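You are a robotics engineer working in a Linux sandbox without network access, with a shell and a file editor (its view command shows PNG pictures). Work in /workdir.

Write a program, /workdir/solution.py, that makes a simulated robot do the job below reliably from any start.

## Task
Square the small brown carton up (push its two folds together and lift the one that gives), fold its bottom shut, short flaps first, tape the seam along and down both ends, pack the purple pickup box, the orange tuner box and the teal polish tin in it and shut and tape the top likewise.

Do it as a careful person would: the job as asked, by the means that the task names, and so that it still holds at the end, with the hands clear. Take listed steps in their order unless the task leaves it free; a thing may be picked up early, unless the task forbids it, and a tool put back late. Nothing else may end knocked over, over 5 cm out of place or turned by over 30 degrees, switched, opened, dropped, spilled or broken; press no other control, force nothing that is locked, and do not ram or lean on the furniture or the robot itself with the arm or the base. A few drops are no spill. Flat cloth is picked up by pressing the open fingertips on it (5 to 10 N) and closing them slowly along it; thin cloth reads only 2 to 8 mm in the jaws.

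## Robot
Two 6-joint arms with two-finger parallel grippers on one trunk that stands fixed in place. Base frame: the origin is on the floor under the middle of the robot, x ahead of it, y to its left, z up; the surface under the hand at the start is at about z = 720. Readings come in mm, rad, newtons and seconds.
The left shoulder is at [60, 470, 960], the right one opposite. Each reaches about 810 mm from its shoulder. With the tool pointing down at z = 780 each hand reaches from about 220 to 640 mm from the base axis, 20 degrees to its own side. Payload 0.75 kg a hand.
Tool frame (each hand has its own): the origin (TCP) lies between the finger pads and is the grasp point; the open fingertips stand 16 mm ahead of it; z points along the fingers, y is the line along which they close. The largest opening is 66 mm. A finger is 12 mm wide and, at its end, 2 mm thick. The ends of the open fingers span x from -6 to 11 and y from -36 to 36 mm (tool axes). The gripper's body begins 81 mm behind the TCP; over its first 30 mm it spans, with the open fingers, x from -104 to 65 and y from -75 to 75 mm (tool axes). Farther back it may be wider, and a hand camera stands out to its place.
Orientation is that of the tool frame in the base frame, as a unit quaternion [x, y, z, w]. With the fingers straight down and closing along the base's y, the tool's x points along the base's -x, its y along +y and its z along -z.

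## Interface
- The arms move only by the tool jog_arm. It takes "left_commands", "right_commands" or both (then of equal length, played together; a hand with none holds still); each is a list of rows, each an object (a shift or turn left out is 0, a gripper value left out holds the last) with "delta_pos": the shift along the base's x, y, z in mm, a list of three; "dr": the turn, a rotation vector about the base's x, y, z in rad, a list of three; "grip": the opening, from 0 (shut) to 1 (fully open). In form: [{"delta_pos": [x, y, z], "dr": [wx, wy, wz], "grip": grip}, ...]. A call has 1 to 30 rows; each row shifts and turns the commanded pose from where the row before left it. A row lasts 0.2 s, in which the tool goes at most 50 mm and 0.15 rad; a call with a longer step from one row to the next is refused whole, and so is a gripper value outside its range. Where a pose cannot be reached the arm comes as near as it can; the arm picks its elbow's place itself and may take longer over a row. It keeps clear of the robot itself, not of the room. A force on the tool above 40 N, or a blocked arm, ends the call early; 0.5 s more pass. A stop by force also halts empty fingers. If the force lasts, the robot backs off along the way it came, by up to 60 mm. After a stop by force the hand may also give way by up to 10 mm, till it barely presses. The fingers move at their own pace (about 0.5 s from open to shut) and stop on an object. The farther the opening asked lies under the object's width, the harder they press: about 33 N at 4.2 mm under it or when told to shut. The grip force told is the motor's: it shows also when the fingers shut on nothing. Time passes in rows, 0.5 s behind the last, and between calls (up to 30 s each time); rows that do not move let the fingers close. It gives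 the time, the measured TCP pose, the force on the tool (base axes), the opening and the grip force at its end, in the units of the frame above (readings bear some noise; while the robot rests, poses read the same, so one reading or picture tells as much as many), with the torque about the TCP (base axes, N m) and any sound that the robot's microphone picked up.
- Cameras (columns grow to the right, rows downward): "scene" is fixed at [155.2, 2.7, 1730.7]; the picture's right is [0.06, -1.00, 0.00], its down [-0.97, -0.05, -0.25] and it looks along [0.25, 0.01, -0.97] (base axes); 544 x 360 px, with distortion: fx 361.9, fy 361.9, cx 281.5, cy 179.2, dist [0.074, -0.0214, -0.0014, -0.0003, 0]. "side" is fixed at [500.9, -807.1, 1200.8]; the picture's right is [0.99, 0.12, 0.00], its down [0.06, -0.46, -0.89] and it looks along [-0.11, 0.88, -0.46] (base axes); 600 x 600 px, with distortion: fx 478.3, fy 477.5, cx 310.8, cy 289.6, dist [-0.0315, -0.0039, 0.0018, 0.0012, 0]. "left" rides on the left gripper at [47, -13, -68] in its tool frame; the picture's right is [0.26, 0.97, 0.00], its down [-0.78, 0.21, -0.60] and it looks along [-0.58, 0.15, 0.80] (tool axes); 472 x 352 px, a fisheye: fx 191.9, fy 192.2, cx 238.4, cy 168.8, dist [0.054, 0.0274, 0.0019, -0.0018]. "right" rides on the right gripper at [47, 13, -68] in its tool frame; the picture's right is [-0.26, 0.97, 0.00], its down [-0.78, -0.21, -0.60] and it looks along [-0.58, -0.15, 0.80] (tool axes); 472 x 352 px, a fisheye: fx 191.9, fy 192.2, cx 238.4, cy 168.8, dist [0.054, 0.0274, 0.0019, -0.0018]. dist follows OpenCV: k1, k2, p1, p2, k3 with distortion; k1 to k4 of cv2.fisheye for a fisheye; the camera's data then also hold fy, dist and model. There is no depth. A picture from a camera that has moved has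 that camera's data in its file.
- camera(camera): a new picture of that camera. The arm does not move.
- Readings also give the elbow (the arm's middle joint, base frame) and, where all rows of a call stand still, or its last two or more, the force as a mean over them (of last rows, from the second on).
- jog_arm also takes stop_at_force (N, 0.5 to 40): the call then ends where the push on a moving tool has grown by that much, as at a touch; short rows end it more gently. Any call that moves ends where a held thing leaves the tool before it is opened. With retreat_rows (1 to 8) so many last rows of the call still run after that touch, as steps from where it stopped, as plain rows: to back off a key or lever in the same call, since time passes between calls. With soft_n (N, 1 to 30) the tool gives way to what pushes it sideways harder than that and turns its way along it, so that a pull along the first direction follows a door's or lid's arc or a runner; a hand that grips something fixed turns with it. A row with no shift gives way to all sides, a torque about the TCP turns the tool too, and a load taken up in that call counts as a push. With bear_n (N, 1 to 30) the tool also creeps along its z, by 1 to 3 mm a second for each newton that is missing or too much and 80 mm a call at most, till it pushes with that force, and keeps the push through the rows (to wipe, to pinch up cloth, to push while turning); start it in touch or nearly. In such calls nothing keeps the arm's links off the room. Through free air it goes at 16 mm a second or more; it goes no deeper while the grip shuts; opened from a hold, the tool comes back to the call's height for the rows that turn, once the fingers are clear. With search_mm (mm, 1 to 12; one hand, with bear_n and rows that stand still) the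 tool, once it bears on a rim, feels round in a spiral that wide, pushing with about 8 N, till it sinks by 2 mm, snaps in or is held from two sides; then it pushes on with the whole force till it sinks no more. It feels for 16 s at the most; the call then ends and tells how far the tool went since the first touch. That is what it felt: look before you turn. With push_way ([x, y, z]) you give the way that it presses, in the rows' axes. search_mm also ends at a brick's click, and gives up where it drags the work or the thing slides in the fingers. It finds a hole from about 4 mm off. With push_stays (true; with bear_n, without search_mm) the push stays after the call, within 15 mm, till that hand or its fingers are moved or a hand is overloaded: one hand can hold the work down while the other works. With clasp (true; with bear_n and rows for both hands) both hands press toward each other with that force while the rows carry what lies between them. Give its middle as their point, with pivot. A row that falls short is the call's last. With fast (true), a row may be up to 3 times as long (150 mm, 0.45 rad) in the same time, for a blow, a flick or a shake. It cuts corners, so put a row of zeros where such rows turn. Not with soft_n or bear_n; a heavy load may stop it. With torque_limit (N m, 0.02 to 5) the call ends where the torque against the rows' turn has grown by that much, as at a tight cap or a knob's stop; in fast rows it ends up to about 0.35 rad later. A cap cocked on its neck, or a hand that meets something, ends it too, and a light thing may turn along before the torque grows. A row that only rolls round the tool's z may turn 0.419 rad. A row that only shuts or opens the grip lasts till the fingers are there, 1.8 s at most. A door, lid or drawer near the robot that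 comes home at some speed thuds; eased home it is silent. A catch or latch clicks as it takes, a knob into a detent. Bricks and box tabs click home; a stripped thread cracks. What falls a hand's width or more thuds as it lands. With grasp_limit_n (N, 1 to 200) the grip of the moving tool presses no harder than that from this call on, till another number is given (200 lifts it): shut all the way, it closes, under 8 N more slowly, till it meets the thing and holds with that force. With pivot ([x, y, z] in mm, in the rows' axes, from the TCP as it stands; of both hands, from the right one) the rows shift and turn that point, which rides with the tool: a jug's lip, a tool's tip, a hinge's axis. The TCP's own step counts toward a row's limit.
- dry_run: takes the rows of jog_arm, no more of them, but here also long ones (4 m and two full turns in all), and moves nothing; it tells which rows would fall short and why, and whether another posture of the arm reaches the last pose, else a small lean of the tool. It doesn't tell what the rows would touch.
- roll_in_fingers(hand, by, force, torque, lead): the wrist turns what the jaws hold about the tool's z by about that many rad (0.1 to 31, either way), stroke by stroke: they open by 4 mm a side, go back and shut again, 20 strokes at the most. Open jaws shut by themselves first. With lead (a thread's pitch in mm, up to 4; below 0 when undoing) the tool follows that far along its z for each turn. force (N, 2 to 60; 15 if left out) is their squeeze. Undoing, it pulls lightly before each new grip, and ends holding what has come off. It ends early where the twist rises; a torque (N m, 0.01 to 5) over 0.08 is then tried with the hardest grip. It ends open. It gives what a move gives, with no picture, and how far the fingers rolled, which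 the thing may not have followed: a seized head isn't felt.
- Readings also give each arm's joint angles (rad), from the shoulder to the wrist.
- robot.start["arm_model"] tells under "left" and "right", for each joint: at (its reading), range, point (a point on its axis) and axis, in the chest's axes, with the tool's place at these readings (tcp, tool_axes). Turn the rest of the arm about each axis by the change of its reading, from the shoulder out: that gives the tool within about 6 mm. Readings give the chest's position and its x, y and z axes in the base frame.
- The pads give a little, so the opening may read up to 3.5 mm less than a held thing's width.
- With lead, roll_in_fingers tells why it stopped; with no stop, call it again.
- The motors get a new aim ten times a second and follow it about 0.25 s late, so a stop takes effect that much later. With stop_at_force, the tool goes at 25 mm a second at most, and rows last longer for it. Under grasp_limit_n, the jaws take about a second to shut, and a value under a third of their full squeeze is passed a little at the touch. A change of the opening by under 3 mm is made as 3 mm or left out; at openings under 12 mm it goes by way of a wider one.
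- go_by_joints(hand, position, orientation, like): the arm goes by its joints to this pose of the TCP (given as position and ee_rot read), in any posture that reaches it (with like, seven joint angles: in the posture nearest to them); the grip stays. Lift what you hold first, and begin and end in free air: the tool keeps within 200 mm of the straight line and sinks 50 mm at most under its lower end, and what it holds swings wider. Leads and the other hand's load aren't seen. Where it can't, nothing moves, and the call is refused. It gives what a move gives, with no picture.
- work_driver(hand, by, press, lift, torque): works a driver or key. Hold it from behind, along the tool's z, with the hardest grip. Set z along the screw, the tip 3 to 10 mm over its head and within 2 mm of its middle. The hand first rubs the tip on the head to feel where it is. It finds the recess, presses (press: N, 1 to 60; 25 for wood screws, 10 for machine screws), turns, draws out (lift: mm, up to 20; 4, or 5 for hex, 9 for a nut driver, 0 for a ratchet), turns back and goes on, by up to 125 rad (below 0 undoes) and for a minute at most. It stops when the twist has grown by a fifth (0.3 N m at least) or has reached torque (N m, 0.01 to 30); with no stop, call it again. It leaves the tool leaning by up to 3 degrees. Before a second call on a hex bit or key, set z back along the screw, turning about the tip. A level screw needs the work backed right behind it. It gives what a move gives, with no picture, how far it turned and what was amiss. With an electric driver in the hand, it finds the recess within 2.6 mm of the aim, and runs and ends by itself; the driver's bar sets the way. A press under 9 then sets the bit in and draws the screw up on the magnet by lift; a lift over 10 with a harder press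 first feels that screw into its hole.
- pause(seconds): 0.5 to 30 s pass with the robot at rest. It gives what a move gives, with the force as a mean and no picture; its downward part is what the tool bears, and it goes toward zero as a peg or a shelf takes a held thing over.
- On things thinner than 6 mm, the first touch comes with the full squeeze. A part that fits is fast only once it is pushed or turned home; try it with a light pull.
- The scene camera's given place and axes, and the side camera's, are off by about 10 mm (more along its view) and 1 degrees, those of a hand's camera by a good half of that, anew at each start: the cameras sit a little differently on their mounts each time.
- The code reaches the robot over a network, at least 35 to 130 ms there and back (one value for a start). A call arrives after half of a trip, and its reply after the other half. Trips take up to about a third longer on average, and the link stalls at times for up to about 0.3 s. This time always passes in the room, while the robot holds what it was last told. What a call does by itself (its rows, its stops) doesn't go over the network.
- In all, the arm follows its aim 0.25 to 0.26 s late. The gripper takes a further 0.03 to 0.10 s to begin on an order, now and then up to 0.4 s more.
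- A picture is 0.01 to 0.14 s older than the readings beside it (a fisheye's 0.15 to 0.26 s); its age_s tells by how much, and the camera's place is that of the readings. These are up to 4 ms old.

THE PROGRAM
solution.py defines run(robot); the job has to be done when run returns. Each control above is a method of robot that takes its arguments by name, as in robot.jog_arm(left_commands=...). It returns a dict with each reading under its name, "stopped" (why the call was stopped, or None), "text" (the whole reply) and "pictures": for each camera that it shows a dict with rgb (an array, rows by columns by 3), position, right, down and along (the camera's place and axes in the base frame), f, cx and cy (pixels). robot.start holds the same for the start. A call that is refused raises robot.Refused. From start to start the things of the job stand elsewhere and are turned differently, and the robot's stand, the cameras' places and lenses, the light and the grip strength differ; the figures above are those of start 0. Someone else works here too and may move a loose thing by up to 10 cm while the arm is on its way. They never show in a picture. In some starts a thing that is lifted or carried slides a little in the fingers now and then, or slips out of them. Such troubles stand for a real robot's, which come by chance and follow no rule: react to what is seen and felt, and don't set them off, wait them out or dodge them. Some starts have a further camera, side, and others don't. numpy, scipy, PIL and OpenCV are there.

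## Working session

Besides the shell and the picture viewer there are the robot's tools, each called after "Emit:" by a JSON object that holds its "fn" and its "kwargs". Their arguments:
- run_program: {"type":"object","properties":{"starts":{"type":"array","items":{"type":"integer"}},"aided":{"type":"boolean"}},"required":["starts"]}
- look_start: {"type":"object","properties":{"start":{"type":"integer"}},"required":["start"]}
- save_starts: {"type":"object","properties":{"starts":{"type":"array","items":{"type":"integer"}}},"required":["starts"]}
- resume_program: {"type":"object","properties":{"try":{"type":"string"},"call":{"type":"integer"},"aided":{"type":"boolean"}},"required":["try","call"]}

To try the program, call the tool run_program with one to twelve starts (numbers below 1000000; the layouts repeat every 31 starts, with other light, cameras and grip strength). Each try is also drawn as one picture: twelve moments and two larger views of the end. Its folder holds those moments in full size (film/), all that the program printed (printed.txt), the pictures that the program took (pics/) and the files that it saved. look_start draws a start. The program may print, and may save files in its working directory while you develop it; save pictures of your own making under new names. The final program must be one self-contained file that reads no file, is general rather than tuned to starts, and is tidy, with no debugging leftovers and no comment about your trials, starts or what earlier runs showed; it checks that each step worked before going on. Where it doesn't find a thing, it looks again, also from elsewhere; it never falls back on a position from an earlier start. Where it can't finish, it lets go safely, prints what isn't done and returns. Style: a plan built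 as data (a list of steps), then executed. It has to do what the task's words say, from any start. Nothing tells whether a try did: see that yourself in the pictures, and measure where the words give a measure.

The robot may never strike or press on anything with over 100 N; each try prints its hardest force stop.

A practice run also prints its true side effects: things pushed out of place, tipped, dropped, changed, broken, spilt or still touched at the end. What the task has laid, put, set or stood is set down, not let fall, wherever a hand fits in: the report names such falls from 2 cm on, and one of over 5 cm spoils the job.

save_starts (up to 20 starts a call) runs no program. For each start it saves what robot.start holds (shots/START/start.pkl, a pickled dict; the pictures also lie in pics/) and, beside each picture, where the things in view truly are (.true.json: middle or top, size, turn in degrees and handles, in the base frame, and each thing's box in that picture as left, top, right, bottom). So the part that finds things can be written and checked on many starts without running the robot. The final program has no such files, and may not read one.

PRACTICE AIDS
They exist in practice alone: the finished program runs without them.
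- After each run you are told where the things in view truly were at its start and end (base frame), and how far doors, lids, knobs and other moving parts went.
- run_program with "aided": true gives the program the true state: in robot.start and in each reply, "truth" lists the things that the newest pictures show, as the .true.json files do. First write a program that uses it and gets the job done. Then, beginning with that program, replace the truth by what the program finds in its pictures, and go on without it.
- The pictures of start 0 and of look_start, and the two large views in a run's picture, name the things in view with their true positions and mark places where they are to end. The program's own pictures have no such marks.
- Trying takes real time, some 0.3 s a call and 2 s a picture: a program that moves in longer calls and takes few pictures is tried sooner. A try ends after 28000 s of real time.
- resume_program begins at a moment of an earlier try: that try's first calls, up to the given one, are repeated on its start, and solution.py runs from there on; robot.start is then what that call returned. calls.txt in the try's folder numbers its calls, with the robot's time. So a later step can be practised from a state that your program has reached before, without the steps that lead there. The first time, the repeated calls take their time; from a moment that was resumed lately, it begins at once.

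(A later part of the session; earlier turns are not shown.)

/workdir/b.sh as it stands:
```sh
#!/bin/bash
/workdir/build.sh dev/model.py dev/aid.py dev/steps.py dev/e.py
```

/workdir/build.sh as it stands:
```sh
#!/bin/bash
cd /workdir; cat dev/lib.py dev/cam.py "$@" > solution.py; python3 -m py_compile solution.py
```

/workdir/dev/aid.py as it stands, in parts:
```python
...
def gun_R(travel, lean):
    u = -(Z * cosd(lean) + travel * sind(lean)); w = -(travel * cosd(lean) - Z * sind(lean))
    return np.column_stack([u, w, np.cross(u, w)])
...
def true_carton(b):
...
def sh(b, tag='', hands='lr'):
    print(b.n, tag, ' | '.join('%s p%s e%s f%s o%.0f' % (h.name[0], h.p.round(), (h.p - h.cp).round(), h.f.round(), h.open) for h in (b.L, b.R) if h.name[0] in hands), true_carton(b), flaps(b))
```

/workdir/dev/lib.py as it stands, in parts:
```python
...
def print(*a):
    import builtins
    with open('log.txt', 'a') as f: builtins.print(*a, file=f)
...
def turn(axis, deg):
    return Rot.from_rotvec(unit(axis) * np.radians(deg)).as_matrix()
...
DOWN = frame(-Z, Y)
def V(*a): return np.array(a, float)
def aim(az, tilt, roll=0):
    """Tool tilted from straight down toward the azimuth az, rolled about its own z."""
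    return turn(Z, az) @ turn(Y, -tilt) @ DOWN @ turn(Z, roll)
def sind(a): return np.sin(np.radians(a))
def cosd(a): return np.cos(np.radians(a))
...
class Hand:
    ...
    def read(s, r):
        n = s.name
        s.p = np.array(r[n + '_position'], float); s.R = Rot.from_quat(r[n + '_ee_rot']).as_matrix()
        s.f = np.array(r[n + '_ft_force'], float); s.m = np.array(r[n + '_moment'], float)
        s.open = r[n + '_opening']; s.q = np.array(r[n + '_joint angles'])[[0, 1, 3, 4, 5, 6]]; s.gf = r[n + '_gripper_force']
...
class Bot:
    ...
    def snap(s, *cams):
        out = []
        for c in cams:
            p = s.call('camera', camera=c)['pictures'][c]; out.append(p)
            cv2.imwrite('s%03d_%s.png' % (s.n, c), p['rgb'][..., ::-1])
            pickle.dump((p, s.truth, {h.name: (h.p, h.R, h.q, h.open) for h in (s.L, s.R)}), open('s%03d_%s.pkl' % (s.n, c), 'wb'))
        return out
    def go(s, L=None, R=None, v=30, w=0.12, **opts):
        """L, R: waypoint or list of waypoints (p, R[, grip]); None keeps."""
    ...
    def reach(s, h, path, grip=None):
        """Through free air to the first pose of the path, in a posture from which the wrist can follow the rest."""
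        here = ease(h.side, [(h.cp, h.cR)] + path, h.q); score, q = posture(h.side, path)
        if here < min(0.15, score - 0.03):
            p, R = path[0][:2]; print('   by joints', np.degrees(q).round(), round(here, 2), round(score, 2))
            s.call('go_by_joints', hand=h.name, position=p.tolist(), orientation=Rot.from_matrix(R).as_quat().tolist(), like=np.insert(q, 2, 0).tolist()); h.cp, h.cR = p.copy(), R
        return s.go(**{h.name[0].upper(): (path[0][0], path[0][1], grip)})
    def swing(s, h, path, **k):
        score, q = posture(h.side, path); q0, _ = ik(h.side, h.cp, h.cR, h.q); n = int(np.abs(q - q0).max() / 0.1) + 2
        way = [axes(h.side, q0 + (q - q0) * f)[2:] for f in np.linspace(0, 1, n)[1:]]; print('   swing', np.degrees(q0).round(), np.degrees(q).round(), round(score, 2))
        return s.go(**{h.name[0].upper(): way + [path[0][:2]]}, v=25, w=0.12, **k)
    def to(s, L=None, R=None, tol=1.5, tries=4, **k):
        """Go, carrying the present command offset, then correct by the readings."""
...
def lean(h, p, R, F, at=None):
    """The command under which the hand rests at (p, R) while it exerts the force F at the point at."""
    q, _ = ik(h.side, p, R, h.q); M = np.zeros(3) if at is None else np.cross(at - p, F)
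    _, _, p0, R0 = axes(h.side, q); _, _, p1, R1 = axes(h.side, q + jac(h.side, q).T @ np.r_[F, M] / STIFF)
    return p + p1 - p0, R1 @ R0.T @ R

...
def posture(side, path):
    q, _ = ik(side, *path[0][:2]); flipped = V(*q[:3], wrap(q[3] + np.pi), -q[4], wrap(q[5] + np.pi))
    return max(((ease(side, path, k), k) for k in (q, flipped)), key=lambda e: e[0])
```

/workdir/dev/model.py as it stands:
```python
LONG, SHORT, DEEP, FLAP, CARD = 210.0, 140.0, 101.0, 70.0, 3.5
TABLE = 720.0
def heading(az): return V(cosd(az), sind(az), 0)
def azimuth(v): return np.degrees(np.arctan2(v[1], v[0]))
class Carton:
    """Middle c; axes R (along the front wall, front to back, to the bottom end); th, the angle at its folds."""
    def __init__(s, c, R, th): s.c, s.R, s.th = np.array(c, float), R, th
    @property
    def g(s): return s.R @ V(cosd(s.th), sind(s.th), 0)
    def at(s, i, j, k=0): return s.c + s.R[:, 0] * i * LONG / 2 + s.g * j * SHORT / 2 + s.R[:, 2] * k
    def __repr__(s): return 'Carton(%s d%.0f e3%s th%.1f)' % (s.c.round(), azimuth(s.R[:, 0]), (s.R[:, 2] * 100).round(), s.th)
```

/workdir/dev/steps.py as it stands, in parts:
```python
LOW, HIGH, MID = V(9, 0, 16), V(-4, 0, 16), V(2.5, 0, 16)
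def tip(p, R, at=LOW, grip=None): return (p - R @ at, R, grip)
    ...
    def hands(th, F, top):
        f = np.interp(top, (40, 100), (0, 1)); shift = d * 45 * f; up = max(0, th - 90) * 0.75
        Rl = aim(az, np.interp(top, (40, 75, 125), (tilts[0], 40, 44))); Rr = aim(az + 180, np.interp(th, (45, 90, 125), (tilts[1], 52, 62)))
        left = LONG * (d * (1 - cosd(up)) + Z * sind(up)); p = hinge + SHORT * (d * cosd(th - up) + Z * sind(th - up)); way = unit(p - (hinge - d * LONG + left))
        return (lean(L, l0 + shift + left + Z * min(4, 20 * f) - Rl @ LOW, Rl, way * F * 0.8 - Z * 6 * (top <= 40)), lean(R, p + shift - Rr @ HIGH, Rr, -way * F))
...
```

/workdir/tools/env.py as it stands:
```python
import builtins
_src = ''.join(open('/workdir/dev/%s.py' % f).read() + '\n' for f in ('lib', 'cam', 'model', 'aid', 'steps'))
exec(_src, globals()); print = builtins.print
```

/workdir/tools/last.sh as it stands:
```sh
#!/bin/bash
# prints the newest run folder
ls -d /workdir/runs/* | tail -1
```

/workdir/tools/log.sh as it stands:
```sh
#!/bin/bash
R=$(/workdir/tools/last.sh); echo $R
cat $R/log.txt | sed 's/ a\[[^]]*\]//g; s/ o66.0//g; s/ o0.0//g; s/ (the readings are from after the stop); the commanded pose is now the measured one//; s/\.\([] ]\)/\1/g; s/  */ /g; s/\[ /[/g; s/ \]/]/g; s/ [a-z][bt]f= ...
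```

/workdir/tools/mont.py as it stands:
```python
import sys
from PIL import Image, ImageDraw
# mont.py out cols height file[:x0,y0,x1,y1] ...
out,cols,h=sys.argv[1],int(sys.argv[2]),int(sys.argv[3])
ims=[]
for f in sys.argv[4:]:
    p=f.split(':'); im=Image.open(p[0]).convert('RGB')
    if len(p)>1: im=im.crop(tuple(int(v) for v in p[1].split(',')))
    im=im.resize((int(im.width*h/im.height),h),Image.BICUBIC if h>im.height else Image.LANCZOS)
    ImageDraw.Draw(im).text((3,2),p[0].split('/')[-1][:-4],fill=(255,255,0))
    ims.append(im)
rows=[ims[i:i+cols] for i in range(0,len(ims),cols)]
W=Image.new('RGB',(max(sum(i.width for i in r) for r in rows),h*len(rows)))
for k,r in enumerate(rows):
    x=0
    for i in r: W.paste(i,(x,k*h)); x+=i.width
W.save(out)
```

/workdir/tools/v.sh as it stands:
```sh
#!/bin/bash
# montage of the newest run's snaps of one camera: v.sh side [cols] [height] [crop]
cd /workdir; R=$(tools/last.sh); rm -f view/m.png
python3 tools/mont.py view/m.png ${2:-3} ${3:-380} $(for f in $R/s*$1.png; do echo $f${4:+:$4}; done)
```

View /workdir/view/layouts.png

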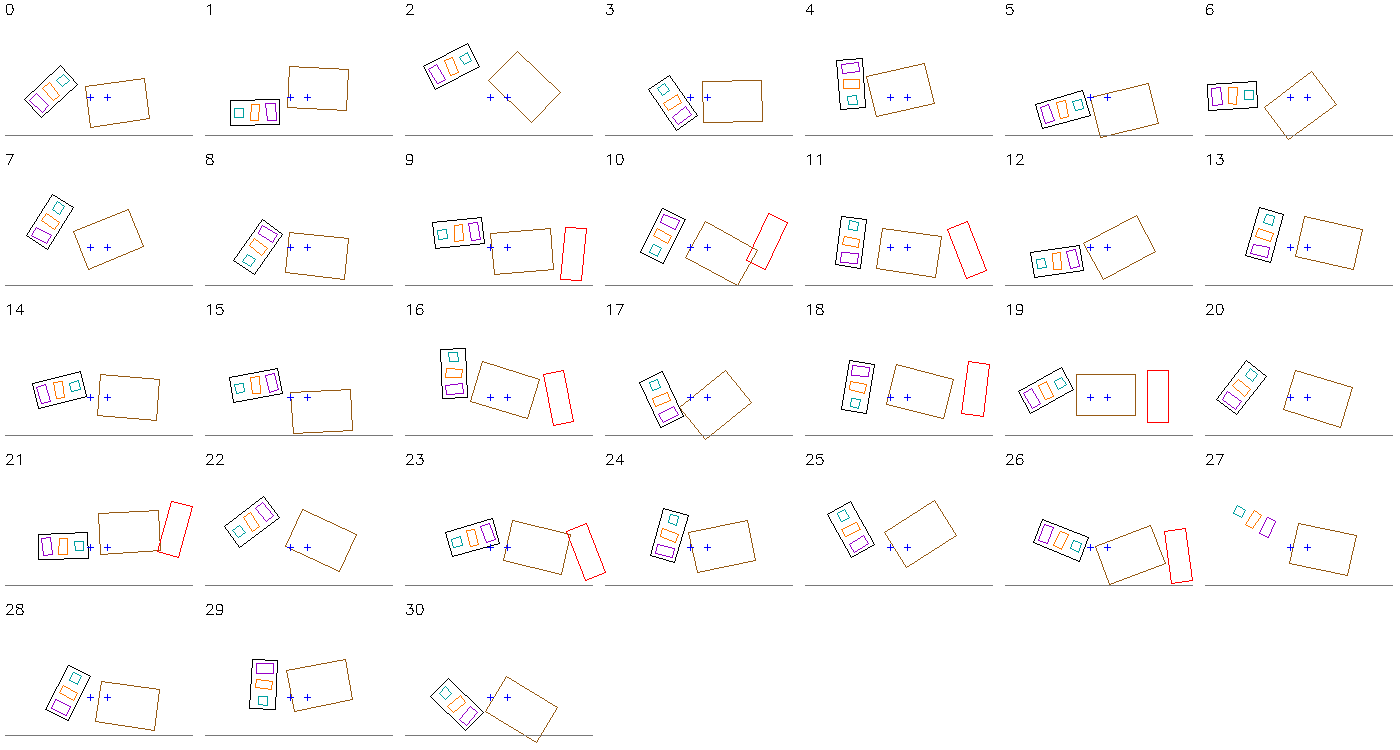

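```bash
cd /workdir
cat > /tmp/a.py <<'E'
import sys; sys.path.insert(0,'/workdir/tools')
from env import *
def lathe(c,az,roll,sg,k=25):
    d=heading(az); out=[]
    for ph in np.linspace(0,180,13):
        Rg=turn(d,sg*ph)@aim(az+180,90-35*cosd(ph),roll); z=816 if ph==0 else 798 if ph==180 else 858
        out.append(tip(V(*c,z)+d*108,Rg,MID))
    return out
piv=36
u=V(cosd(piv),0,sind(piv)); n=V(sind(piv),0,-cosd(piv)); G=np.column_stack([u,np.cross(n,u),n]); o=G@V(188,-33,0)
for c in ((380,-110),(400,-150),(420,-180)):
  for az in (-80,-70,-60,-50,-40,-30):
    d=heading(az); T=-d
    la=[posture(-1,lathe(c,az,r,s))[0] for r in (0,180) for s in (1,-1)]
    sc=[]
    for z in (893,824):
      top=V(*c,z)
      def pose(a,h,lam): Rg=gun_R(T,lam)@G.T; return (top+T*a+Z*h-Rg@o,Rg)
      path=[pose(-140,-50,-15),pose(-80,-50,-15),pose(-110,11,-10),pose(0,0,0),pose(100,0,25),pose(100,0,58),pose(75,-55,62),pose(75,-55,30),pose(170,-20,25)]
      s,q=posture(-1,path); sc.append('%5.2f%s'%(s,'+' if q[4]>0 else '-'))
    pk=[]
    for s in (-1,0,1):
        Rg=turn(heading(az+90),-20*s)@aim(az+90,15); p=V(*c,770)+d*s*55+heading(az+90)*30
        pk.append(posture(-1,[(p+Z*170-d*s*55,Rg),(p,Rg)])[0])
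    print(c,az,'lathe',np.round(la,2).tolist(),'tape',sc,'pack',np.round(pk,2).tolist())
E
python3 /tmp/a.py
```

```text
(380, -110) -80 lathe [0.14, 0.36, 0.36, 0.14] tape ['-0.87+', '-0.78-'] pack [0.48, 0.49, 0.45]
(380, -110) -70 lathe [0.01, 0.25, 0.25, 0.01] tape ['-0.40+', '-0.30-'] pack [0.48, 0.49, 0.45]
(380, -110) -60 lathe [-0.16, 0.12, 0.12, -0.16] tape [' 0.12+', ' 0.13+'] pack [0.48, 0.5, 0.46]
(380, -110) -50 lathe [-0.36, -0.1, -0.1, -0.36] tape [' 0.45+', ' 0.20+'] pack [0.48, 0.5, 0.47]
(380, -110) -40 lathe [-0.57, -0.37, -0.37, -0.57] tape [' 0.43+', ' 0.11+'] pack [0.47, 0.5, 0.48]
(380, -110) -30 lathe [-0.72, -0.74, -0.74, -0.72] tape [' 0.41+', '-0.00+'] pack [0.47, 0.5, 0.48]
(400, -150) -80 lathe [0.08, 0.33, 0.33, 0.08] tape ['-0.52+', '-0.42-'] pack [0.52, 0.53, 0.49]
(400, -150) -70 lathe [-0.07, 0.22, 0.22, -0.07] tape ['-0.03+', ' 0.06+'] pack [0.52, 0.53, 0.5]
(400, -150) -60 lathe [-0.24, 0.07, 0.07, -0.24] tape [' 0.40+', ' 0.13+'] pack [0.52, 0.54, 0.5]
(400, -150) -50 lathe [-0.46, -0.2, -0.2, -0.46] tape [' 0.42+', ' 0.08+'] pack [0.51, 0.54, 0.51]
(400, -150) -40 lathe [-0.63, -0.42, -0.42, -0.63] tape [' 0.41+', ' 0.02+'] pack [0.51, 0.54, 0.51]
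(400, -150) -30 lathe [-0.77, -0.78, -0.78, -0.77] tape [' 0.38+', '-0.16+'] pack [0.5, 0.53, 0.52]
(420, -180) -80 lathe [0.02, 0.29, 0.29, 0.02] tape ['-0.27+', '-0.37-'] pack [0.53, 0.54, 0.5]
(420, -180) -70 lathe [-0.14, 0.17, 0.17, -0.14] tape [' 0.24+', ' 0.08+'] pack [0.53, 0.55, 0.51]
(420, -180) -60 lathe [-0.32, 0.0, 0.0, -0.32] tape [' 0.46+', ' 0.15+'] pack [0.52, 0.55, 0.52]
(420, -180) -50 lathe [-0.58, -0.35, -0.35, -0.58] tape [' 0.42+', ' 0.07+'] pack [0.52, 0.55, 0.52]
(420, -180) -40 lathe [-0.68, -0.55, -0.55, -0.68] tape [' 0.40+', '-0.02+'] pack [0.51, 0.55, 0.53]
(420, -180) -30 lathe [-0.87, -0.89, -0.89, -0.87] tape [' 0.36+', '-0.25+'] pack [0.51, 0.54, 0.53]
```

```bash
cd /workdir; cat >> dev/steps.py <<'E'
def turn_over(b, m, spot, az1, azt=-75, F=6):
    L, R = b.L, b.R; az0 = azimuth(m.R[:, 0] * np.sign(-m.R[1, 0])); c0 = m.c[:2]; spot = V(*spot)
    def poses(c, az, z, ph, half, f, roll, sg):
        d = heading(az); Rl = aim(az, 45); Rr = turn(d, sg * ph) @ aim(az + 180, 90 - 35 * cosd(ph), roll); o = V(*c, z)
        pr, pl = o + d * half, o - d * half; corner = MID + X * 6.5 * np.tanh(3 * -Rr[:, 0] @ d)
        return (*lean(L, pl - Rl @ HIGH, Rl, d * f, pl), 0), (*lean(R, pr - Rr @ corner, Rr, -d * f, pr), 1)
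    way = [(c0, az0, 816, 0), (c0, az0, 850, 0), ((c0 + spot) / 2, (az0 + azt) / 2, 860, 0)] + [(spot, azt, 862, ph) for ph in range(0, 181, 10)] + [(spot, (az1 + azt) / 2, 845, 180), (spot, az1, 825, 180)]
    sc = {(r, s): posture(-1, [poses(*w, 108, 0, r, s)[1] for w in way])[0] for r in (0, 180) for s in (1, -1)}; print(sc); rs = max(sc, key=sc.get)
    l, r = poses(*way[0], 135, 0, *rs); b.reach(L, [(l[0] + Z * 120, l[1]), l], 0)
    b.go(R=(R.cp + Z * 100, None)); b.swing(R, [(r[0] + Z * 130, r[1]), r] + [poses(*w, 108, 0, *rs)[1] for w in way]); b.go(L=l, R=r); b.to(L=l, R=r, tries=3); sh(b, 'beside')
    offs = [(h.cp - h.p) for h in (L, R)]
    def run(ws, f, half=108, **k):
        l, r = zip(*[poses(*w, half, f, *rs) for w in ws]); b.go(L=[(p + offs[0], Rm, g) for p, Rm, g in l], R=[(p + offs[1], Rm, g) for p, Rm, g in r], **k); sh(b, 'ph%d' % ws[-1][3])
    run(way[:1], 0, 112, v=5); run(way[:1], F, v=3); b.snap('side'); run(way[1:4], F, v=10)
    for i in range(4, 22, 6): run(way[i:i + 6], F, w=0.09); b.snap('side')
    run(way[22:], F, v=10); run([(spot, az1, 805, 180)], F, v=4); run([(spot, az1, 796, 180)], F, v=3); run([(spot, az1, 796, 180)], 0, 135, v=6); b.snap('side')
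    b.go(L=(L.cp + Z * 180, None), R=(R.cp + Z * 180, None)); sh(b, 'clear')
E
cat > dev/e.py <<'E'
RESUME=(40,243)
def main(b):
    L, R = b.L, b.R; b.snap('scene'); turn_over(b, true_carton(b), (390, -135), -52); b.snap('scene')
E
./b.sh; tail -1 runs/040_start8/calls.txt
```

```text
243 527.8 s camera
```

Emit:
{"fn": "resume_program", "kwargs": {"try": "040_start8", "call": 243, "aided": true}}

```text
start 8: the program ran to its end; ended at 537 s after 6 calls; force stops 0; side effects: none; picture: runs/042_start8/film.png
truly, at the start (base frame, mm): small brown carton middle [357.0, -88.0, 722.0], turned -96.0 degrees; purple pickup box middle [477.0, 131.0, 749.0], turned -122.0 degrees; small brown carton inside top [313.0, -84.0, 793.0], turned -96.0 degrees; orange tuner box middle [399.0, 186.0, 751.0], turned -129.0 degrees; teal polish tin middle [322.0, 241.0, 754.0], turned -125.0 degrees; order board middle [399.0, 186.0, 724.0], turned -125.0 degrees; small brown carton left wall middle [361.0, -53.0, 728.0], turned to 2.0 degrees (shut 90.0, open 0.0); small brown carton left bottom flap middle [279.0, -45.0, 728.0], turned to 0.0 degrees (shut 90.0, open 0.0); small brown carton front bottom flap middle [271.0, -79.0, 722.0], turned to 0.0 degrees (shut 90.0, open 0.0); small brown carton left top flap middle [443.0, -62.0, 728.0], turned to 0.0 degrees (shut 90.0, open 0.0); small brown carton front top flap middle [443.0, -98.0, 722.0], turned to 0.0 degrees (shut 90.0, open 0.0); small brown carton back wall middle [342.0, -227.0, 731.0], turned to 178.0 degrees (shut 90.0, open 0.0); small brown carton back bottom flap middle [256.0, -218.0, 731.0], turned to 0.0 degrees (shut 90.0, open 0.0); small brown carton back top flap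 middle [428.0, -237.0, 731.0], turned to 0.0 degrees (shut 90.0, open 0.0); small brown carton right wall middle [338.0, -263.0, 724.0], turned to 2.0 degrees (shut 90.0, open 0.0); small brown carton right bottom flap middle [256.0, -254.0, 724.0], turned to -0.0 degrees (shut 90.0, open 0.0)
truly, at the end (base frame, mm): small brown carton middle [306.0, -129.0, 841.0], turned -32.0 degrees; purple pickup box middle [477.0, 131.0, 749.0], turned -122.0 degrees; small brown carton inside top [344.0, -68.0, 886.0], turned -32.0 degrees; orange tuner box middle [399.0, 186.0, 751.0], turned -129.0 degrees; teal polish tin middle [322.0, 241.0, 754.0], turned -125.0 degrees; small brown carton left bottom flap middle [283.0, -31.0, 888.0], turned to 90.0 degrees (shut 90.0, open 0.0); small brown carton left wall middle [253.0, -12.0, 841.0], turned to 89.6 degrees (shut 90.0, open 0.0); small brown carton back bottom flap middle [363.0, -38.0, 892.0], turned to 90.3 degrees (shut 90.0, open 0.0); small brown carton front bottom flap middle [325.0, -99.0, 892.0], turned to 90.2 degrees (shut 90.0, open 0.0); small brown carton right bottom flap middle [405.0, -106.0, 888.0], turned to 90.0 degrees (shut 90.0, open 0.0); small brown carton right wall middle [435.0, -125.0, 841.0], turned to 89.6 degrees (shut 90.0, open 0.0); small brown carton left top flap middle [253.0, -12.0, 759.0], turned to -0.0 degrees (shut 90.0, open 0.0); small brown carton back wall middle [382.0, -8.0, 841.0], turned to 90.4 degrees (shut 90.0, open 0.0); small brown carton right top flap middle [435.0, -125.0, 759.0], turned to 0.0 degrees (shut 90.0, open 0.0); small brown carton back top flap middle [382.0, -8.0, 755.0], turned to 1.5 degrees (shut 90.0, open 0.0); small brown carton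 front top flap middle [306.0, -129.0, 755.0], turned to 0.8 degrees (shut 90.0, open 0.0)
truly, parts that move: small brown carton left wall turns from 90 (shut) to 0 (open) degrees: 2 at the start, 2 to 89.6 on the way, 89.6 at the end; small brown carton left bottom flap turns from 90 (shut) to 0 (open) degrees: 0 at the start, 0 to 90 on the way, 90 at the end; small brown carton front bottom flap turns from 90 (shut) to 0 (open) degrees: 0 at the start, 0 to 90.2 on the way, 90.2 at the end; small brown carton left top flap turns from 90 (shut) to 0 (open) degrees: 0 at the start, 0 to 0 on the way, -0 at the end; small brown carton front top flap turns from 90 (shut) to 0 (open) degrees: 0 at the start, 0 to 1.2 on the way, 0.8 at the end; small brown carton back wall turns from 90 (shut) to 0 (open) degrees: 178 at the start, 90.4 to 178 on the way, 90.4 at the end; small brown carton back bottom flap turns from 90 (shut) to 0 (open) degrees: 0 at the start, 0 to 90.3 on the way, 90.3 at the end; small brown carton back top flap turns from 90 (shut) to 0 (open) degrees: 0 at the start, 0 to 1.7 on the way, 1.5 at the end
```

```bash
cd /workdir; tools/log.sh | sed 's/ kb=.*//'; tools/v.sh side 3 360 50,0,550,420
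```

```text
/workdir/runs/042_start8

{(0, 1): np.float64(-0.0826890823470321), (0, -1): np.float64(0.016306612832657885), (180, 1): np.float64(-0.0016218063831023866), (180, -1): np.float64(-0.08735994540668957)}
 swing [-14 -11 125 -0 66 -168] [23 69 11 54 124 -103] -0.1
 ? ik right margin -0.09 jump 0.10 [23.2 68.6 11.3 54.3 124.3 -102.6] [471.6 -147.4 952.2]
 ! 247 None ['right hand out of reach, approached as far as the arm can: row 28 (row 28: the arm is stretched; short by 16.0 mm and 0.052 rad)']
122, in go
 if r['stopped'] and 'as was asked' not in r['stopped'] and s.strict: raise RuntimeError(r['stopped'])
 ^^^^^^^^^^^^^^^^^^^^^^^^^^^^^^^^
RuntimeError: out of reach
```

View /workdir/view/m.png

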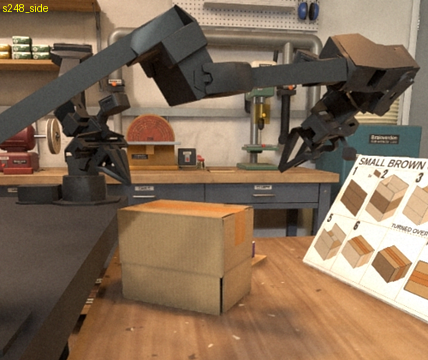

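```bash
cd /workdir; python3 - <<'E'
s=open('dev/steps.py').read()
s=s.replace("aim(az + 180, 90 - 35 * cosd(ph), roll); o","aim(az + 180, 90 - np.interp(az, (-70, -35), (35, 52)) * cosd(ph), roll); o")
s=s.replace("(r[0] + Z * 130, r[1]), r] +","(r[0] + Z * 100, r[1]), r] +")
open('dev/steps.py','w').write(s)
E
./b.sh
```

```text
(no output)
```

Emit:
{"fn": "resume_program", "kwargs": {"try": "040_start8", "call": 243, "aided": true}}

```text
start 8: the program ran to its end; ended at 551 s after 15 calls; force stops 0; side effects: order carton right is still touched; order carton left is still touched; picture: runs/043_start8/film.png
truly, at the start (base frame, mm): small brown carton middle [357.0, -88.0, 722.0], turned -96.0 degrees; purple pickup box middle [477.0, 131.0, 749.0], turned -122.0 degrees; small brown carton inside top [313.0, -84.0, 793.0], turned -96.0 degrees; orange tuner box middle [399.0, 186.0, 751.0], turned -129.0 degrees; teal polish tin middle [322.0, 241.0, 754.0], turned -125.0 degrees; order board middle [399.0, 186.0, 724.0], turned -125.0 degrees; small brown carton left wall middle [361.0, -53.0, 728.0], turned to 2.0 degrees (shut 90.0, open 0.0); small brown carton left bottom flap middle [279.0, -45.0, 728.0], turned to 0.0 degrees (shut 90.0, open 0.0); small brown carton front bottom flap middle [271.0, -79.0, 722.0], turned to 0.0 degrees (shut 90.0, open 0.0); small brown carton left top flap middle [443.0, -62.0, 728.0], turned to 0.0 degrees (shut 90.0, open 0.0); small brown carton front top flap middle [443.0, -98.0, 722.0], turned to 0.0 degrees (shut 90.0, open 0.0); small brown carton back wall middle [342.0, -227.0, 731.0], turned to 178.0 degrees (shut 90.0, open 0.0); small brown carton back bottom flap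 middle [256.0, -218.0, 731.0], turned to 0.0 degrees (shut 90.0, open 0.0); small brown carton back top flap middle [428.0, -237.0, 731.0], turned to 0.0 degrees (shut 90.0, open 0.0); small brown carton right wall middle [338.0, -263.0, 724.0], turned to 2.0 degrees (shut 90.0, open 0.0); small brown carton right bottom flap middle [256.0, -254.0, 724.0], turned to -0.0 degrees (shut 90.0, open 0.0)
truly, at the end (base frame, mm): small brown carton middle [283.0, -152.0, 841.0], turned -63.0 degrees; purple pickup box middle [477.0, 131.0, 749.0], turned -122.0 degrees; small brown carton inside top [347.0, -119.0, 886.0], turned -63.0 degrees; orange tuner box middle [399.0, 186.0, 751.0], turned -129.0 degrees; teal polish tin middle [322.0, 241.0, 754.0], turned -125.0 degrees; small brown carton left wall middle [299.0, -24.0, 841.0], turned to 89.6 degrees (shut 90.0, open 0.0); small brown carton right wall middle [396.0, -215.0, 841.0], turned to 89.6 degrees (shut 90.0, open 0.0); small brown carton left bottom flap middle [315.0, -56.0, 888.0], turned to 90.0 degrees (shut 90.0, open 0.0); small brown carton right bottom flap middle [380.0, -183.0, 888.0], turned to 90.0 degrees (shut 90.0, open 0.0); small brown carton left top flap middle [299.0, -24.0, 759.0], turned to -0.0 degrees (shut 90.0, open 0.0); small brown carton right top flap middle [396.0, -215.0, 759.0], turned to 0.0 degrees (shut 90.0, open 0.0); small brown carton back bottom flap middle [380.0, -103.0, 892.0], turned to 90.3 degrees (shut 90.0, open 0.0); small brown carton back wall middle [411.0, -87.0, 841.0], turned to 90.4 degrees (shut 90.0, open 0.0); small brown carton front bottom flap middle [315.0, -136.0, 892.0], turned to 90.2 degrees (shut 90.0, open 0.0); small brown carton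 back top flap middle [411.0, -87.0, 755.0], turned to 1.3 degrees (shut 90.0, open 0.0); small brown carton front top flap middle [284.0, -152.0, 755.0], turned to 0.8 degrees (shut 90.0, open 0.0)
truly, parts that move: small brown carton left wall turns from 90 (shut) to 0 (open) degrees: 2 at the start, 2 to 89.6 on the way, 89.6 at the end; small brown carton left bottom flap turns from 90 (shut) to 0 (open) degrees: 0 at the start, 0 to 90 on the way, 90 at the end; small brown carton front bottom flap turns from 90 (shut) to 0 (open) degrees: 0 at the start, 0 to 90.2 on the way, 90.2 at the end; small brown carton left top flap turns from 90 (shut) to 0 (open) degrees: 0 at the start, 0 to 0 on the way, -0 at the end; small brown carton front top flap turns from 90 (shut) to 0 (open) degrees: 0 at the start, 0 to 0.8 on the way, 0.8 at the end; small brown carton back wall turns from 90 (shut) to 0 (open) degrees: 178 at the start, 90.4 to 178 on the way, 90.4 at the end; small brown carton back bottom flap turns from 90 (shut) to 0 (open) degrees: 0 at the start, 0 to 90.3 on the way, 90.3 at the end; small brown carton back top flap turns from 90 (shut) to 0 (open) degrees: 0 at the start, 0 to 1.5 on the way, 1.3 at the end
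```

```bash
cd /workdir; tools/log.sh | sed 's/ kb=.*//'; tools/v.sh side 3 360 50,0,550,420
```

```text
/workdir/runs/043_start8

{(0, 1): np.float64(0.03698502731746922), (0, -1): np.float64(0.21184042550890447), (180, 1): np.float64(0.1982076257985529), (180, -1): np.float64(0.03698502731746922)}
 swing [-14 -11 125 -0 66 -168] [27 53 38 33 107 -117] 0.11
252 beside l p[218 12 825] e[3 6 1] f[1 0 1] o0 | r p[469 -145 825] e[1 2 7] f[2 -0 0] o66 Carton([344 -68 841] d-32 e3[0 0 100] th89.6)
253 ph0 l p[234 1 822] e[0 9 -1] f[-0 3 1] o0 | r p[448 -139 811] e[-1 -2 -9] f[7 4 -2] o66 Carton([344 -68 841] d-32 e3[0 0 100] th89.6)
254 ph0 l p[236 -1 820] e[-14 7 -7] f[-6 7 2] o0 | r p[445 -137 812] e[16 -20 -9] f[8 -4 -1] o66 Carton([345 -68 841] d-35 e3[0 0 100] th89.6)
 ? ik left margin 0.64 jump 1.02 [80.6 30 105.7 -73.9 34.7 110.3] [250.4 -8.7 835.7]
 ! 256 None ["left hand out of reach, approached as far as the arm can: row 13 (row 13: the arm can't take that pose from this posture; short by 5.0 mm and 0.035 rad)"]
122, in go
 if r['stopped'] and 'as was asked' not in r['stopped'] and s.strict: raise RuntimeError(r['stopped'])
 ^^^^^^^^^^^^^^^^^^^^^^^^^^^^^^^^
RuntimeError: out of reach
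```

View /workdir/view/m.png

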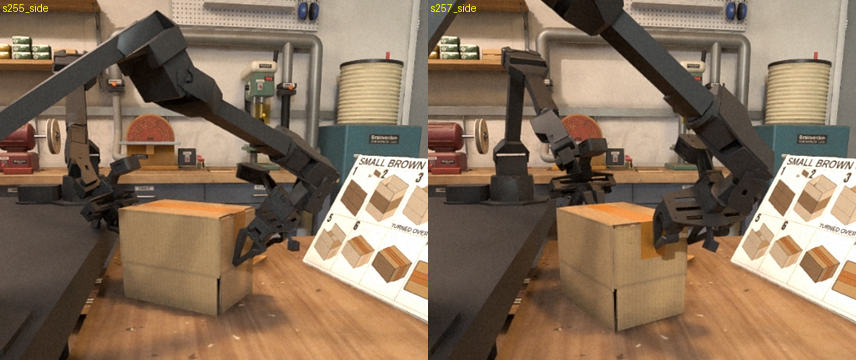

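```bash
cd /workdir; python3 - <<'E'
s=open('dev/steps.py').read()
s=s.replace("azt=-75, F=6)","azt=-75, F=13)").replace("d = heading(az); Rl = aim(az, 45); Rr","d = heading(az); Rl = b.mem.get('tail', DOWN); Rr")
s=s.replace("    l, r = poses(*way[0], 135","""    def room(Rl): b.mem['tail'] = Rl; return posture(1, [poses(*w, 108, 0, *rs)[0] for w in way])[0]
    sc = {(a, t): round(room(aim(a, t)), 2) for a in (-35, -45, -85) for t in (42, 50)}; print(sc); room(aim(*max(sc, key=sc.get)))
    l, r = poses(*way[0], 135""")
open('dev/steps.py','w').write(s)
E
./b.sh
```

```text
(no output)
```

Emit:
{"fn": "resume_program", "kwargs": {"try": "040_start8", "call": 243, "aided": true}}

```text
start 8: the program ran to its end; ended at 541 s after 8 calls; force stops 0; side effects: none; picture: runs/044_start8/film.png
truly, at the start (base frame, mm): small brown carton middle [357.0, -88.0, 722.0], turned -96.0 degrees; purple pickup box middle [477.0, 131.0, 749.0], turned -122.0 degrees; small brown carton inside top [313.0, -84.0, 793.0], turned -96.0 degrees; orange tuner box middle [399.0, 186.0, 751.0], turned -129.0 degrees; teal polish tin middle [322.0, 241.0, 754.0], turned -125.0 degrees; order board middle [399.0, 186.0, 724.0], turned -125.0 degrees; small brown carton left wall middle [361.0, -53.0, 728.0], turned to 2.0 degrees (shut 90.0, open 0.0); small brown carton left bottom flap middle [279.0, -45.0, 728.0], turned to 0.0 degrees (shut 90.0, open 0.0); small brown carton front bottom flap middle [271.0, -79.0, 722.0], turned to 0.0 degrees (shut 90.0, open 0.0); small brown carton left top flap middle [443.0, -62.0, 728.0], turned to 0.0 degrees (shut 90.0, open 0.0); small brown carton front top flap middle [443.0, -98.0, 722.0], turned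 to 0.0 degrees (shut 90.0, open 0.0); small brown carton back wall middle [342.0, -227.0, 731.0], turned to 178.0 degrees (shut 90.0, open 0.0); small brown carton back bottom flap middle [256.0, -218.0, 731.0], turned to 0.0 degrees (shut 90.0, open 0.0); small brown carton back top flap middle [428.0, -237.0, 731.0], turned to 0.0 degrees (shut 90.0, open 0.0); small brown carton right wall middle [338.0, -263.0, 724.0], turned to 2.0 degrees (shut 90.0, open 0.0); small brown carton right bottom flap middle [256.0, -254.0, 724.0], turned to -0.0 degrees (shut 90.0, open 0.0)
truly, at the end (base frame, mm): small brown carton middle [306.0, -129.0, 841.0], turned -32.0 degrees; purple pickup box middle [477.0, 131.0, 749.0], turned -122.0 degrees; small brown carton inside top [344.0, -68.0, 886.0], turned -32.0 degrees; orange tuner box middle [399.0, 186.0, 751.0], turned -129.0 degrees; teal polish tin middle [322.0, 241.0, 754.0], turned -125.0 degrees; small brown carton left wall middle [253.0, -12.0, 841.0], turned to 89.6 degrees (shut 90.0, open 0.0); small brown carton right wall middle [435.0, -125.0, 841.0], turned to 89.6 degrees (shut 90.0, open 0.0); small brown carton left top flap middle [253.0, -12.0, 759.0], turned to -0.0 degrees (shut 90.0, open 0.0); small brown carton left bottom flap middle [283.0, -31.0, 888.0], turned to 90.0 degrees (shut 90.0, open 0.0); small brown carton right top flap middle [435.0, -125.0, 759.0], turned to 0.0 degrees (shut 90.0, open 0.0); small brown carton right bottom flap middle [405.0, -106.0, 888.0], turned to 90.0 degrees (shut 90.0, open 0.0); small brown carton back bottom flap middle [363.0, -38.0, 892.0], turned to 90.3 degrees (shut 90.0, open 0.0); small brown carton back wall middle [382.0, -8.0, 841.0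], turned to 90.4 degrees (shut 90.0, open 0.0); small brown carton front bottom flap middle [325.0, -99.0, 892.0], turned to 90.2 degrees (shut 90.0, open 0.0); small brown carton back top flap middle [382.0, -8.0, 755.0], turned to 1.5 degrees (shut 90.0, open 0.0); small brown carton front top flap middle [306.0, -129.0, 755.0], turned to 0.8 degrees (shut 90.0, open 0.0)
truly, parts that move: small brown carton left wall turns from 90 (shut) to 0 (open) degrees: 2 at the start, 2 to 89.6 on the way, 89.6 at the end; small brown carton left bottom flap turns from 90 (shut) to 0 (open) degrees: 0 at the start, 0 to 90 on the way, 90 at the end; small brown carton front bottom flap turns from 90 (shut) to 0 (open) degrees: 0 at the start, 0 to 90.2 on the way, 90.2 at the end; small brown carton left top flap turns from 90 (shut) to 0 (open) degrees: 0 at the start, 0 to 0 on the way, -0 at the end; small brown carton front top flap turns from 90 (shut) to 0 (open) degrees: 0 at the start, 0 to 0.8 on the way, 0.8 at the end; small brown carton back wall turns from 90 (shut) to 0 (open) degrees: 178 at the start, 90.4 to 178 on the way, 90.4 at the end; small brown carton back bottom flap turns from 90 (shut) to 0 (open) degrees: 0 at the start, 0 to 90.3 on the way, 90.3 at the end; small brown carton back top flap turns from 90 (shut) to 0 (open) degrees: 0 at the start, 0 to 1.5 on the way, 1.5 at the end
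```

```bash
cd /workdir; tools/log.sh | sed 's/ kb=.*//; s/np.float64//g'; tools/v.sh side 3 360 50,0,550,420
```

```text
/workdir/runs/044_start8

{(0, 1): (0.03698502731746922), (0, -1): (0.21184042550890447), (180, 1): (0.1982076257985529), (180, -1): (0.03698502731746922)}
{(-35, 42): (0.55), (-35, 50): (0.54), (-45, 42): (0.57), (-45, 50): (0.58), (-85, 42): (0.53), (-85, 50): (0.56)}
 swing [-14 -11 125 -0 66 -168] [27 53 38 33 107 -117] 0.11
 ! 249 None ["left hand out of reach, approached as far as the arm can: row 4 (row 4: the arm would meet the robot's body; short by 13.0 mm and 0.0 rad)"]
122, in go
 if r['stopped'] and 'as was asked' not in r['stopped'] and s.strict: raise RuntimeError(r['stopped'])
 ^^^^^^^^^^^^^^^^^^^^^^^^^^^^^^^^
RuntimeError: out of reach
```

View /workdir/view/m.png

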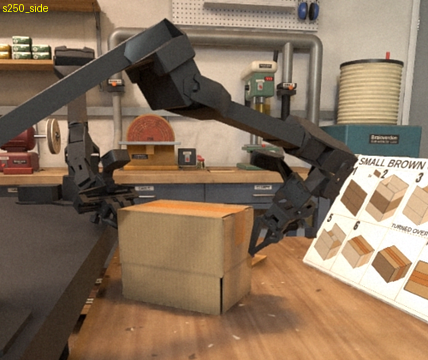

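```bash
cd /workdir; sed -i 's/for a in (-35, -45, -85) for t in (42, 50)/for a in (-85,) for t in (42, 50)/' dev/steps.py; ./b.sh
```

```text
(no output)
```

Emit:
{"fn": "resume_program", "kwargs": {"try": "040_start8", "call": 243, "aided": true}}

```text
start 8: the program ran to its end; ended at 577 s after 26 calls; force stops 0; side effects: order carton is still touched; picture: runs/045_start8/film.png
truly, at the start (base frame, mm): small brown carton middle [357.0, -88.0, 722.0], turned -96.0 degrees; purple pickup box middle [477.0, 131.0, 749.0], turned -122.0 degrees; small brown carton inside top [313.0, -84.0, 793.0], turned -96.0 degrees; orange tuner box middle [399.0, 186.0, 751.0], turned -129.0 degrees; teal polish tin middle [322.0, 241.0, 754.0], turned -125.0 degrees; order board middle [399.0, 186.0, 724.0], turned -125.0 degrees; small brown carton left wall middle [361.0, -53.0, 728.0], turned to 2.0 degrees (shut 90.0, open 0.0); small brown carton left bottom flap middle [279.0, -45.0, 728.0], turned to 0.0 degrees (shut 90.0, open 0.0); small brown carton front bottom flap middle [271.0, -79.0, 722.0], turned to 0.0 degrees (shut 90.0, open 0.0); small brown carton left top flap middle [443.0, -62.0, 728.0], turned to 0.0 degrees (shut 90.0, open 0.0); small brown carton front top flap middle [443.0, -98.0, 722.0], turned to 0.0 degrees (shut 90.0, open 0.0); small brown carton back wall middle [342.0, -227.0, 731.0], turned to 178.0 degrees (shut 90.0, open 0.0); small brown carton back bottom flap middle [256.0, -218.0, 731.0], turned to 0.0 degrees (shut 90.0, open 0.0); small brown carton back top flap middle [428.0, -237.0, 731.0], turned to 0.0 degrees (shut 90.0, open 0.0); small brown carton right wall middle [338.0, -263.0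, 724.0], turned to 2.0 degrees (shut 90.0, open 0.0); small brown carton right bottom flap middle [256.0, -254.0, 724.0], turned to -0.0 degrees (shut 90.0, open 0.0)
truly, at the end (base frame, mm): small brown carton middle [238.0, -187.0, 841.0], turned -54.0 degrees; purple pickup box middle [477.0, 131.0, 749.0], turned -122.0 degrees; small brown carton inside top [295.0, -145.0, 886.0], turned -54.0 degrees; orange tuner box middle [399.0, 186.0, 751.0], turned -129.0 degrees; teal polish tin middle [322.0, 241.0, 754.0], turned -125.0 degrees; small brown carton left bottom flap middle [253.0, -88.0, 888.0], turned to 89.9 degrees (shut 90.0, open 0.0); small brown carton back bottom flap middle [325.0, -124.0, 892.0], turned to 90.2 degrees (shut 90.0, open 0.0); small brown carton left wall middle [232.0, -59.0, 841.0], turned to 89.6 degrees (shut 90.0, open 0.0); small brown carton back wall middle [354.0, -103.0, 841.0], turned to 90.4 degrees (shut 90.0, open 0.0); small brown carton front bottom flap middle [266.0, -166.0, 892.0], turned to 90.2 degrees (shut 90.0, open 0.0); small brown carton right bottom flap middle [338.0, -202.0, 888.0], turned to 89.9 degrees (shut 90.0, open 0.0); small brown carton right wall middle [359.0, -231.0, 841.0], turned to 89.6 degrees (shut 90.0, open 0.0); small brown carton left top flap middle [232.0, -59.0, 759.0], turned to -0.0 degrees (shut 90.0, open 0.0); small brown carton back top flap middle [354.0, -103.0, 755.0], turned to -0.2 degrees (shut 90.0, open 0.0); small brown carton right top flap middle [359.0, -231.0, 759.0], turned to 0.0 degrees (shut 90.0, open 0.0); small brown carton front top flap middle [238.0, -187.0, 755.0], turned to 0.6 degrees (shut 90.0, open 0.0)
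truly, parts that move: small brown carton left wall turns from 90 (shut) to 0 (open) degrees: 2 at the start, 2 to 89.6 on the way, 89.6 at the end; small brown carton left bottom flap turns from 90 (shut) to 0 (open) degrees: 0 at the start, 0 to 90 on the way, 89.9 at the end; small brown carton front bottom flap turns from 90 (shut) to 0 (open) degrees: 0 at the start, 0 to 90.2 on the way, 90.2 at the end; small brown carton left top flap turns from 90 (shut) to 0 (open) degrees: 0 at the start, 0 to 0 on the way, -0 at the end; small brown carton front top flap turns from 90 (shut) to 0 (open) degrees: 0 at the start, 0 to 1.4 on the way, 0.6 at the end; small brown carton back wall turns from 90 (shut) to 0 (open) degrees: 178 at the start, 90.4 to 178 on the way, 90.4 at the end; small brown carton back bottom flap turns from 90 (shut) to 0 (open) degrees: 0 at the start, 0 to 90.3 on the way, 90.2 at the end; small brown carton back top flap turns from 90 (shut) to 0 (open) degrees: 0 at the start, -0.5 to 1.5 on the way, -0.2 at the end
```

```bash
cd /workdir; tools/log.sh | sed 's/ kb=.*//; s/np.float64//g'; tools/v.sh side 3 360 50,0,550,420
```

```text
/workdir/runs/045_start8

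{(0, 1): (0.03698502731746922), (0, -1): (0.21184042550890447), (180, 1): (0.1982076257985529), (180, -1): (0.03698502731746922)}
{(-85, 42): (0.53), (-85, 50): (0.56)}
 ? ik left margin 0.97 jump 0.64 [62.8 7.1 119.4 72 17.7 -85.9] [227.8 17.4 943.2]
 swing [-14 -11 125 -0 66 -168] [27 53 38 33 107 -117] 0.11
252 beside l p[226 20 818] e[-2 7 -12] f[-1 1 -1] o0 | r p[470 -145 826] e[1 3 8] f[0 1 2] o66 Carton([344 -68 841] d-32 e3[0 0 100] th89.6)
253 ph0 l p[246 3 830] e[-4 4 -6] f[-1 2 1] o0 | r p[448 -140 810] e[-1 -2 -8] f[7 3 -2] o66 Carton([345 -69 841] d-32 e3[0 0 100] th89.6)
254 ph0 l p[250 -1 832] e[-34 -2 -13] f[-14 13 4] o0 | r p[447 -140 812] e[38 -41 -9] f[19 -7 -2] o66 Carton([344 -76 842] d-35 e3[1 -0 100] th89.6)
256 ph0 l p[362 -20 876] e[9 17 -16] f[-5 17 2] o0 | r p[419 -253 859] e[14 -24 -4] f[7 -13 -2] o66 Carton([392 -138 844] d-78 e3[1 -3 100] th89.6)
257 ph60 l p[365 -19 875] e[11 18 -16] f[-5 15 0] o0 | r p[427 -253 865] e[18 -23 8] f[3 -13 1] o66 Carton([401 -135 849] d-75 e3[9 3 100] th89.6)
259 ph120 l p[361 -23 876] e[7 13 -15] f[-4 10 1] o0 | r p[419 -253 854] e[15 -19 1] f[4 -9 -2] o66 Carton([396 -139 857] d-75 e3[16 -2 99] th89.6)
261 ph180 l p[367 -20 877] e[14 17 -15] f[-2 14 1] o0 | r p[420 -258 864] e[14 -26 4] f[-1 -13 -0] o66 Carton([342 -146 841] d-83 e3[0 -0 100] th89.6)
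263 ph180 l p[338 -40 849] e[-2 3 -7] f[-0 0 1] o0 | r p[440 -199 830] e[-3 1 6] f[-3 -1 1] o66 Carton([296 -145 841] d-55 e3[0 -0 100] th89.6)
264 ph180 l p[339 -41 832] e[-2 3 -4] f[0 0 -0] o0 | r p[440 -200 811] e[-2 0 7] f[-2 -1 1] o66 Carton([296 -145 841] d-55 e3[0 -0 100] th89.6)
265 ph180 l p[338 -40 821] e[-3 4 -7] f[-1 3 2] o0 | r p[440 -200 801] e[-2 0 7] f[-2 -0 1] o66 Carton([296 -145 841] d-55 e3[0 -0 100] th89.6)
266 ph180 l p[307 -16 797] e[-0 4 -18] f[3 -3 -3] o0 | r p[481 -256 798] e[-2 2 5] f[-3 -1 1] o66 Carton([295 -145 841] d-55 e3[0 -0 100] th89.6)
268 clear l p[306 -20 974] e[-2 1 -22] f[1 -0 -2] o0 | r p[484 -256 963] e[1 2 -10] f[1 -0 -2] o66 Carton([296 -145 841] d-54 e3[0 -0 100] th89.6)
```

View /workdir/view/m.png

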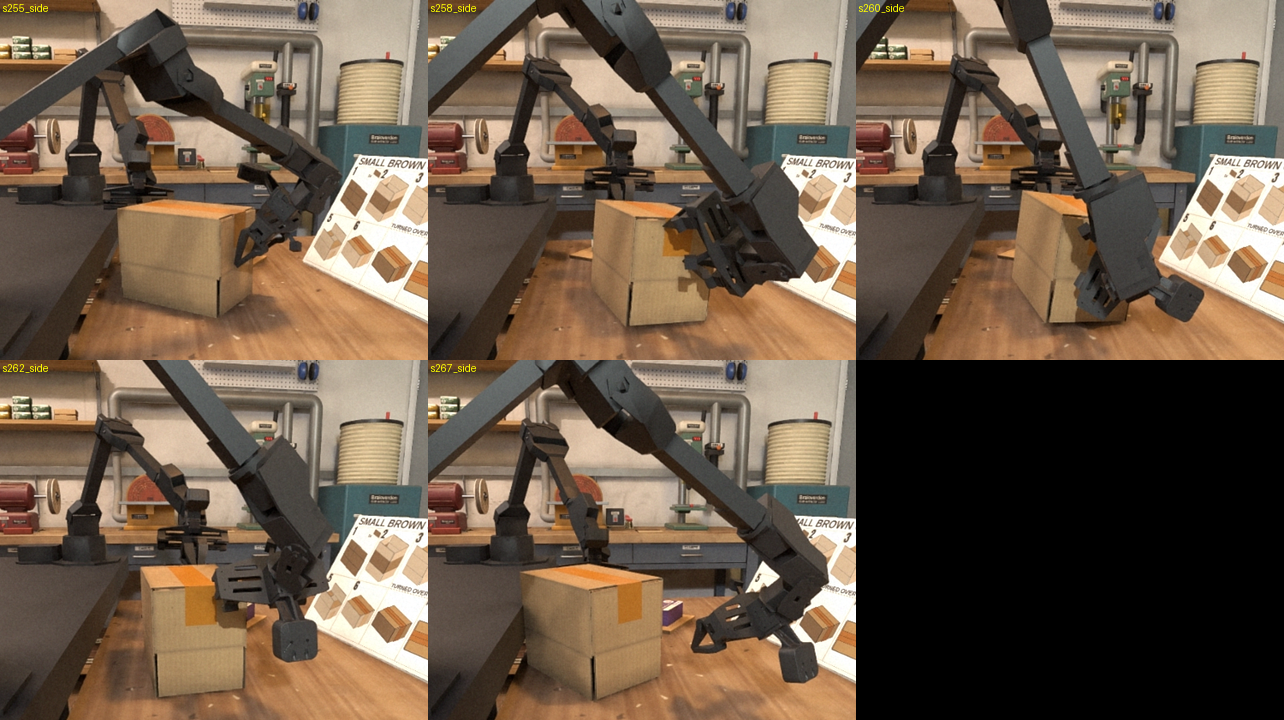

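```bash
cd /workdir
cat > dev/e.py <<'E'
RESUME=(45,256)
def main(b):
    L, R = b.L, b.R; d = heading(-76); b.go(L=(L.p - d * 20, None), R=(R.p + d * 20, None), v=5); sh(b, 'off'); m = true_carton(b); az = azimuth(m.R[:, 0]); d = heading(az)
    def poses(z, ph, half, f):
        Rl = aim(-50, 48); Rr = turn(d, -ph) @ aim(az + 180, 90 - 35 * cosd(ph), 0); o = V(*m.c[:2], z)
        pr, pl = o + d * half, o - d * half; corner = MID + X * 6.5 * np.tanh(3 * -Rr[:, 0] @ d)
        return (*lean(L, pl - Rl @ HIGH, Rl, d * f, pl), 0), (*lean(R, pr - Rr @ corner, Rr, -d * f, pr), 1)
    l, r = poses(816, 0, 130, 0); b.go(L=(L.p - d * 10 + Z * 10, None)); b.to(L=l, R=r, tries=3); sh(b, 'beside'); offs = [(h.cp - h.p) for h in (L, R)]
    def run(ws, f, half=108, **k):
        l, r = zip(*[poses(*w, half, f) for w in ws]); b.go(L=[(p + offs[0], Rm, g) for p, Rm, g in l], R=[(p + offs[1], Rm, g) for p, Rm, g in r], **k); sh(b, 'z%d ph%d' % ws[-1])
    run([(816, 0)], 0, 112, v=5); run([(816, 0)], 7, v=3); run([(816, 0)], 14, v=3); b.snap('side', 'right', 'left')
    for z in (826, 836, 850, 868): run([(z, 0)], 14, v=3)
    b.snap('side')
    if true_carton(b).c[2] > 860:
        for i in range(0, 180, 45): run([(868, p) for p in range(i, i + 46, 9)], 14, w=0.09); b.snap('side')
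        run([(810, 180)], 14, v=6); run([(798, 180)], 14, v=3); run([(798, 180)], 0, 135, v=6); b.snap('side')
        b.go(L=(L.cp + Z * 180, None), R=(R.cp + Z * 180, None)); sh(b, 'clear')
E
./b.sh
```

```text
(no output)
```

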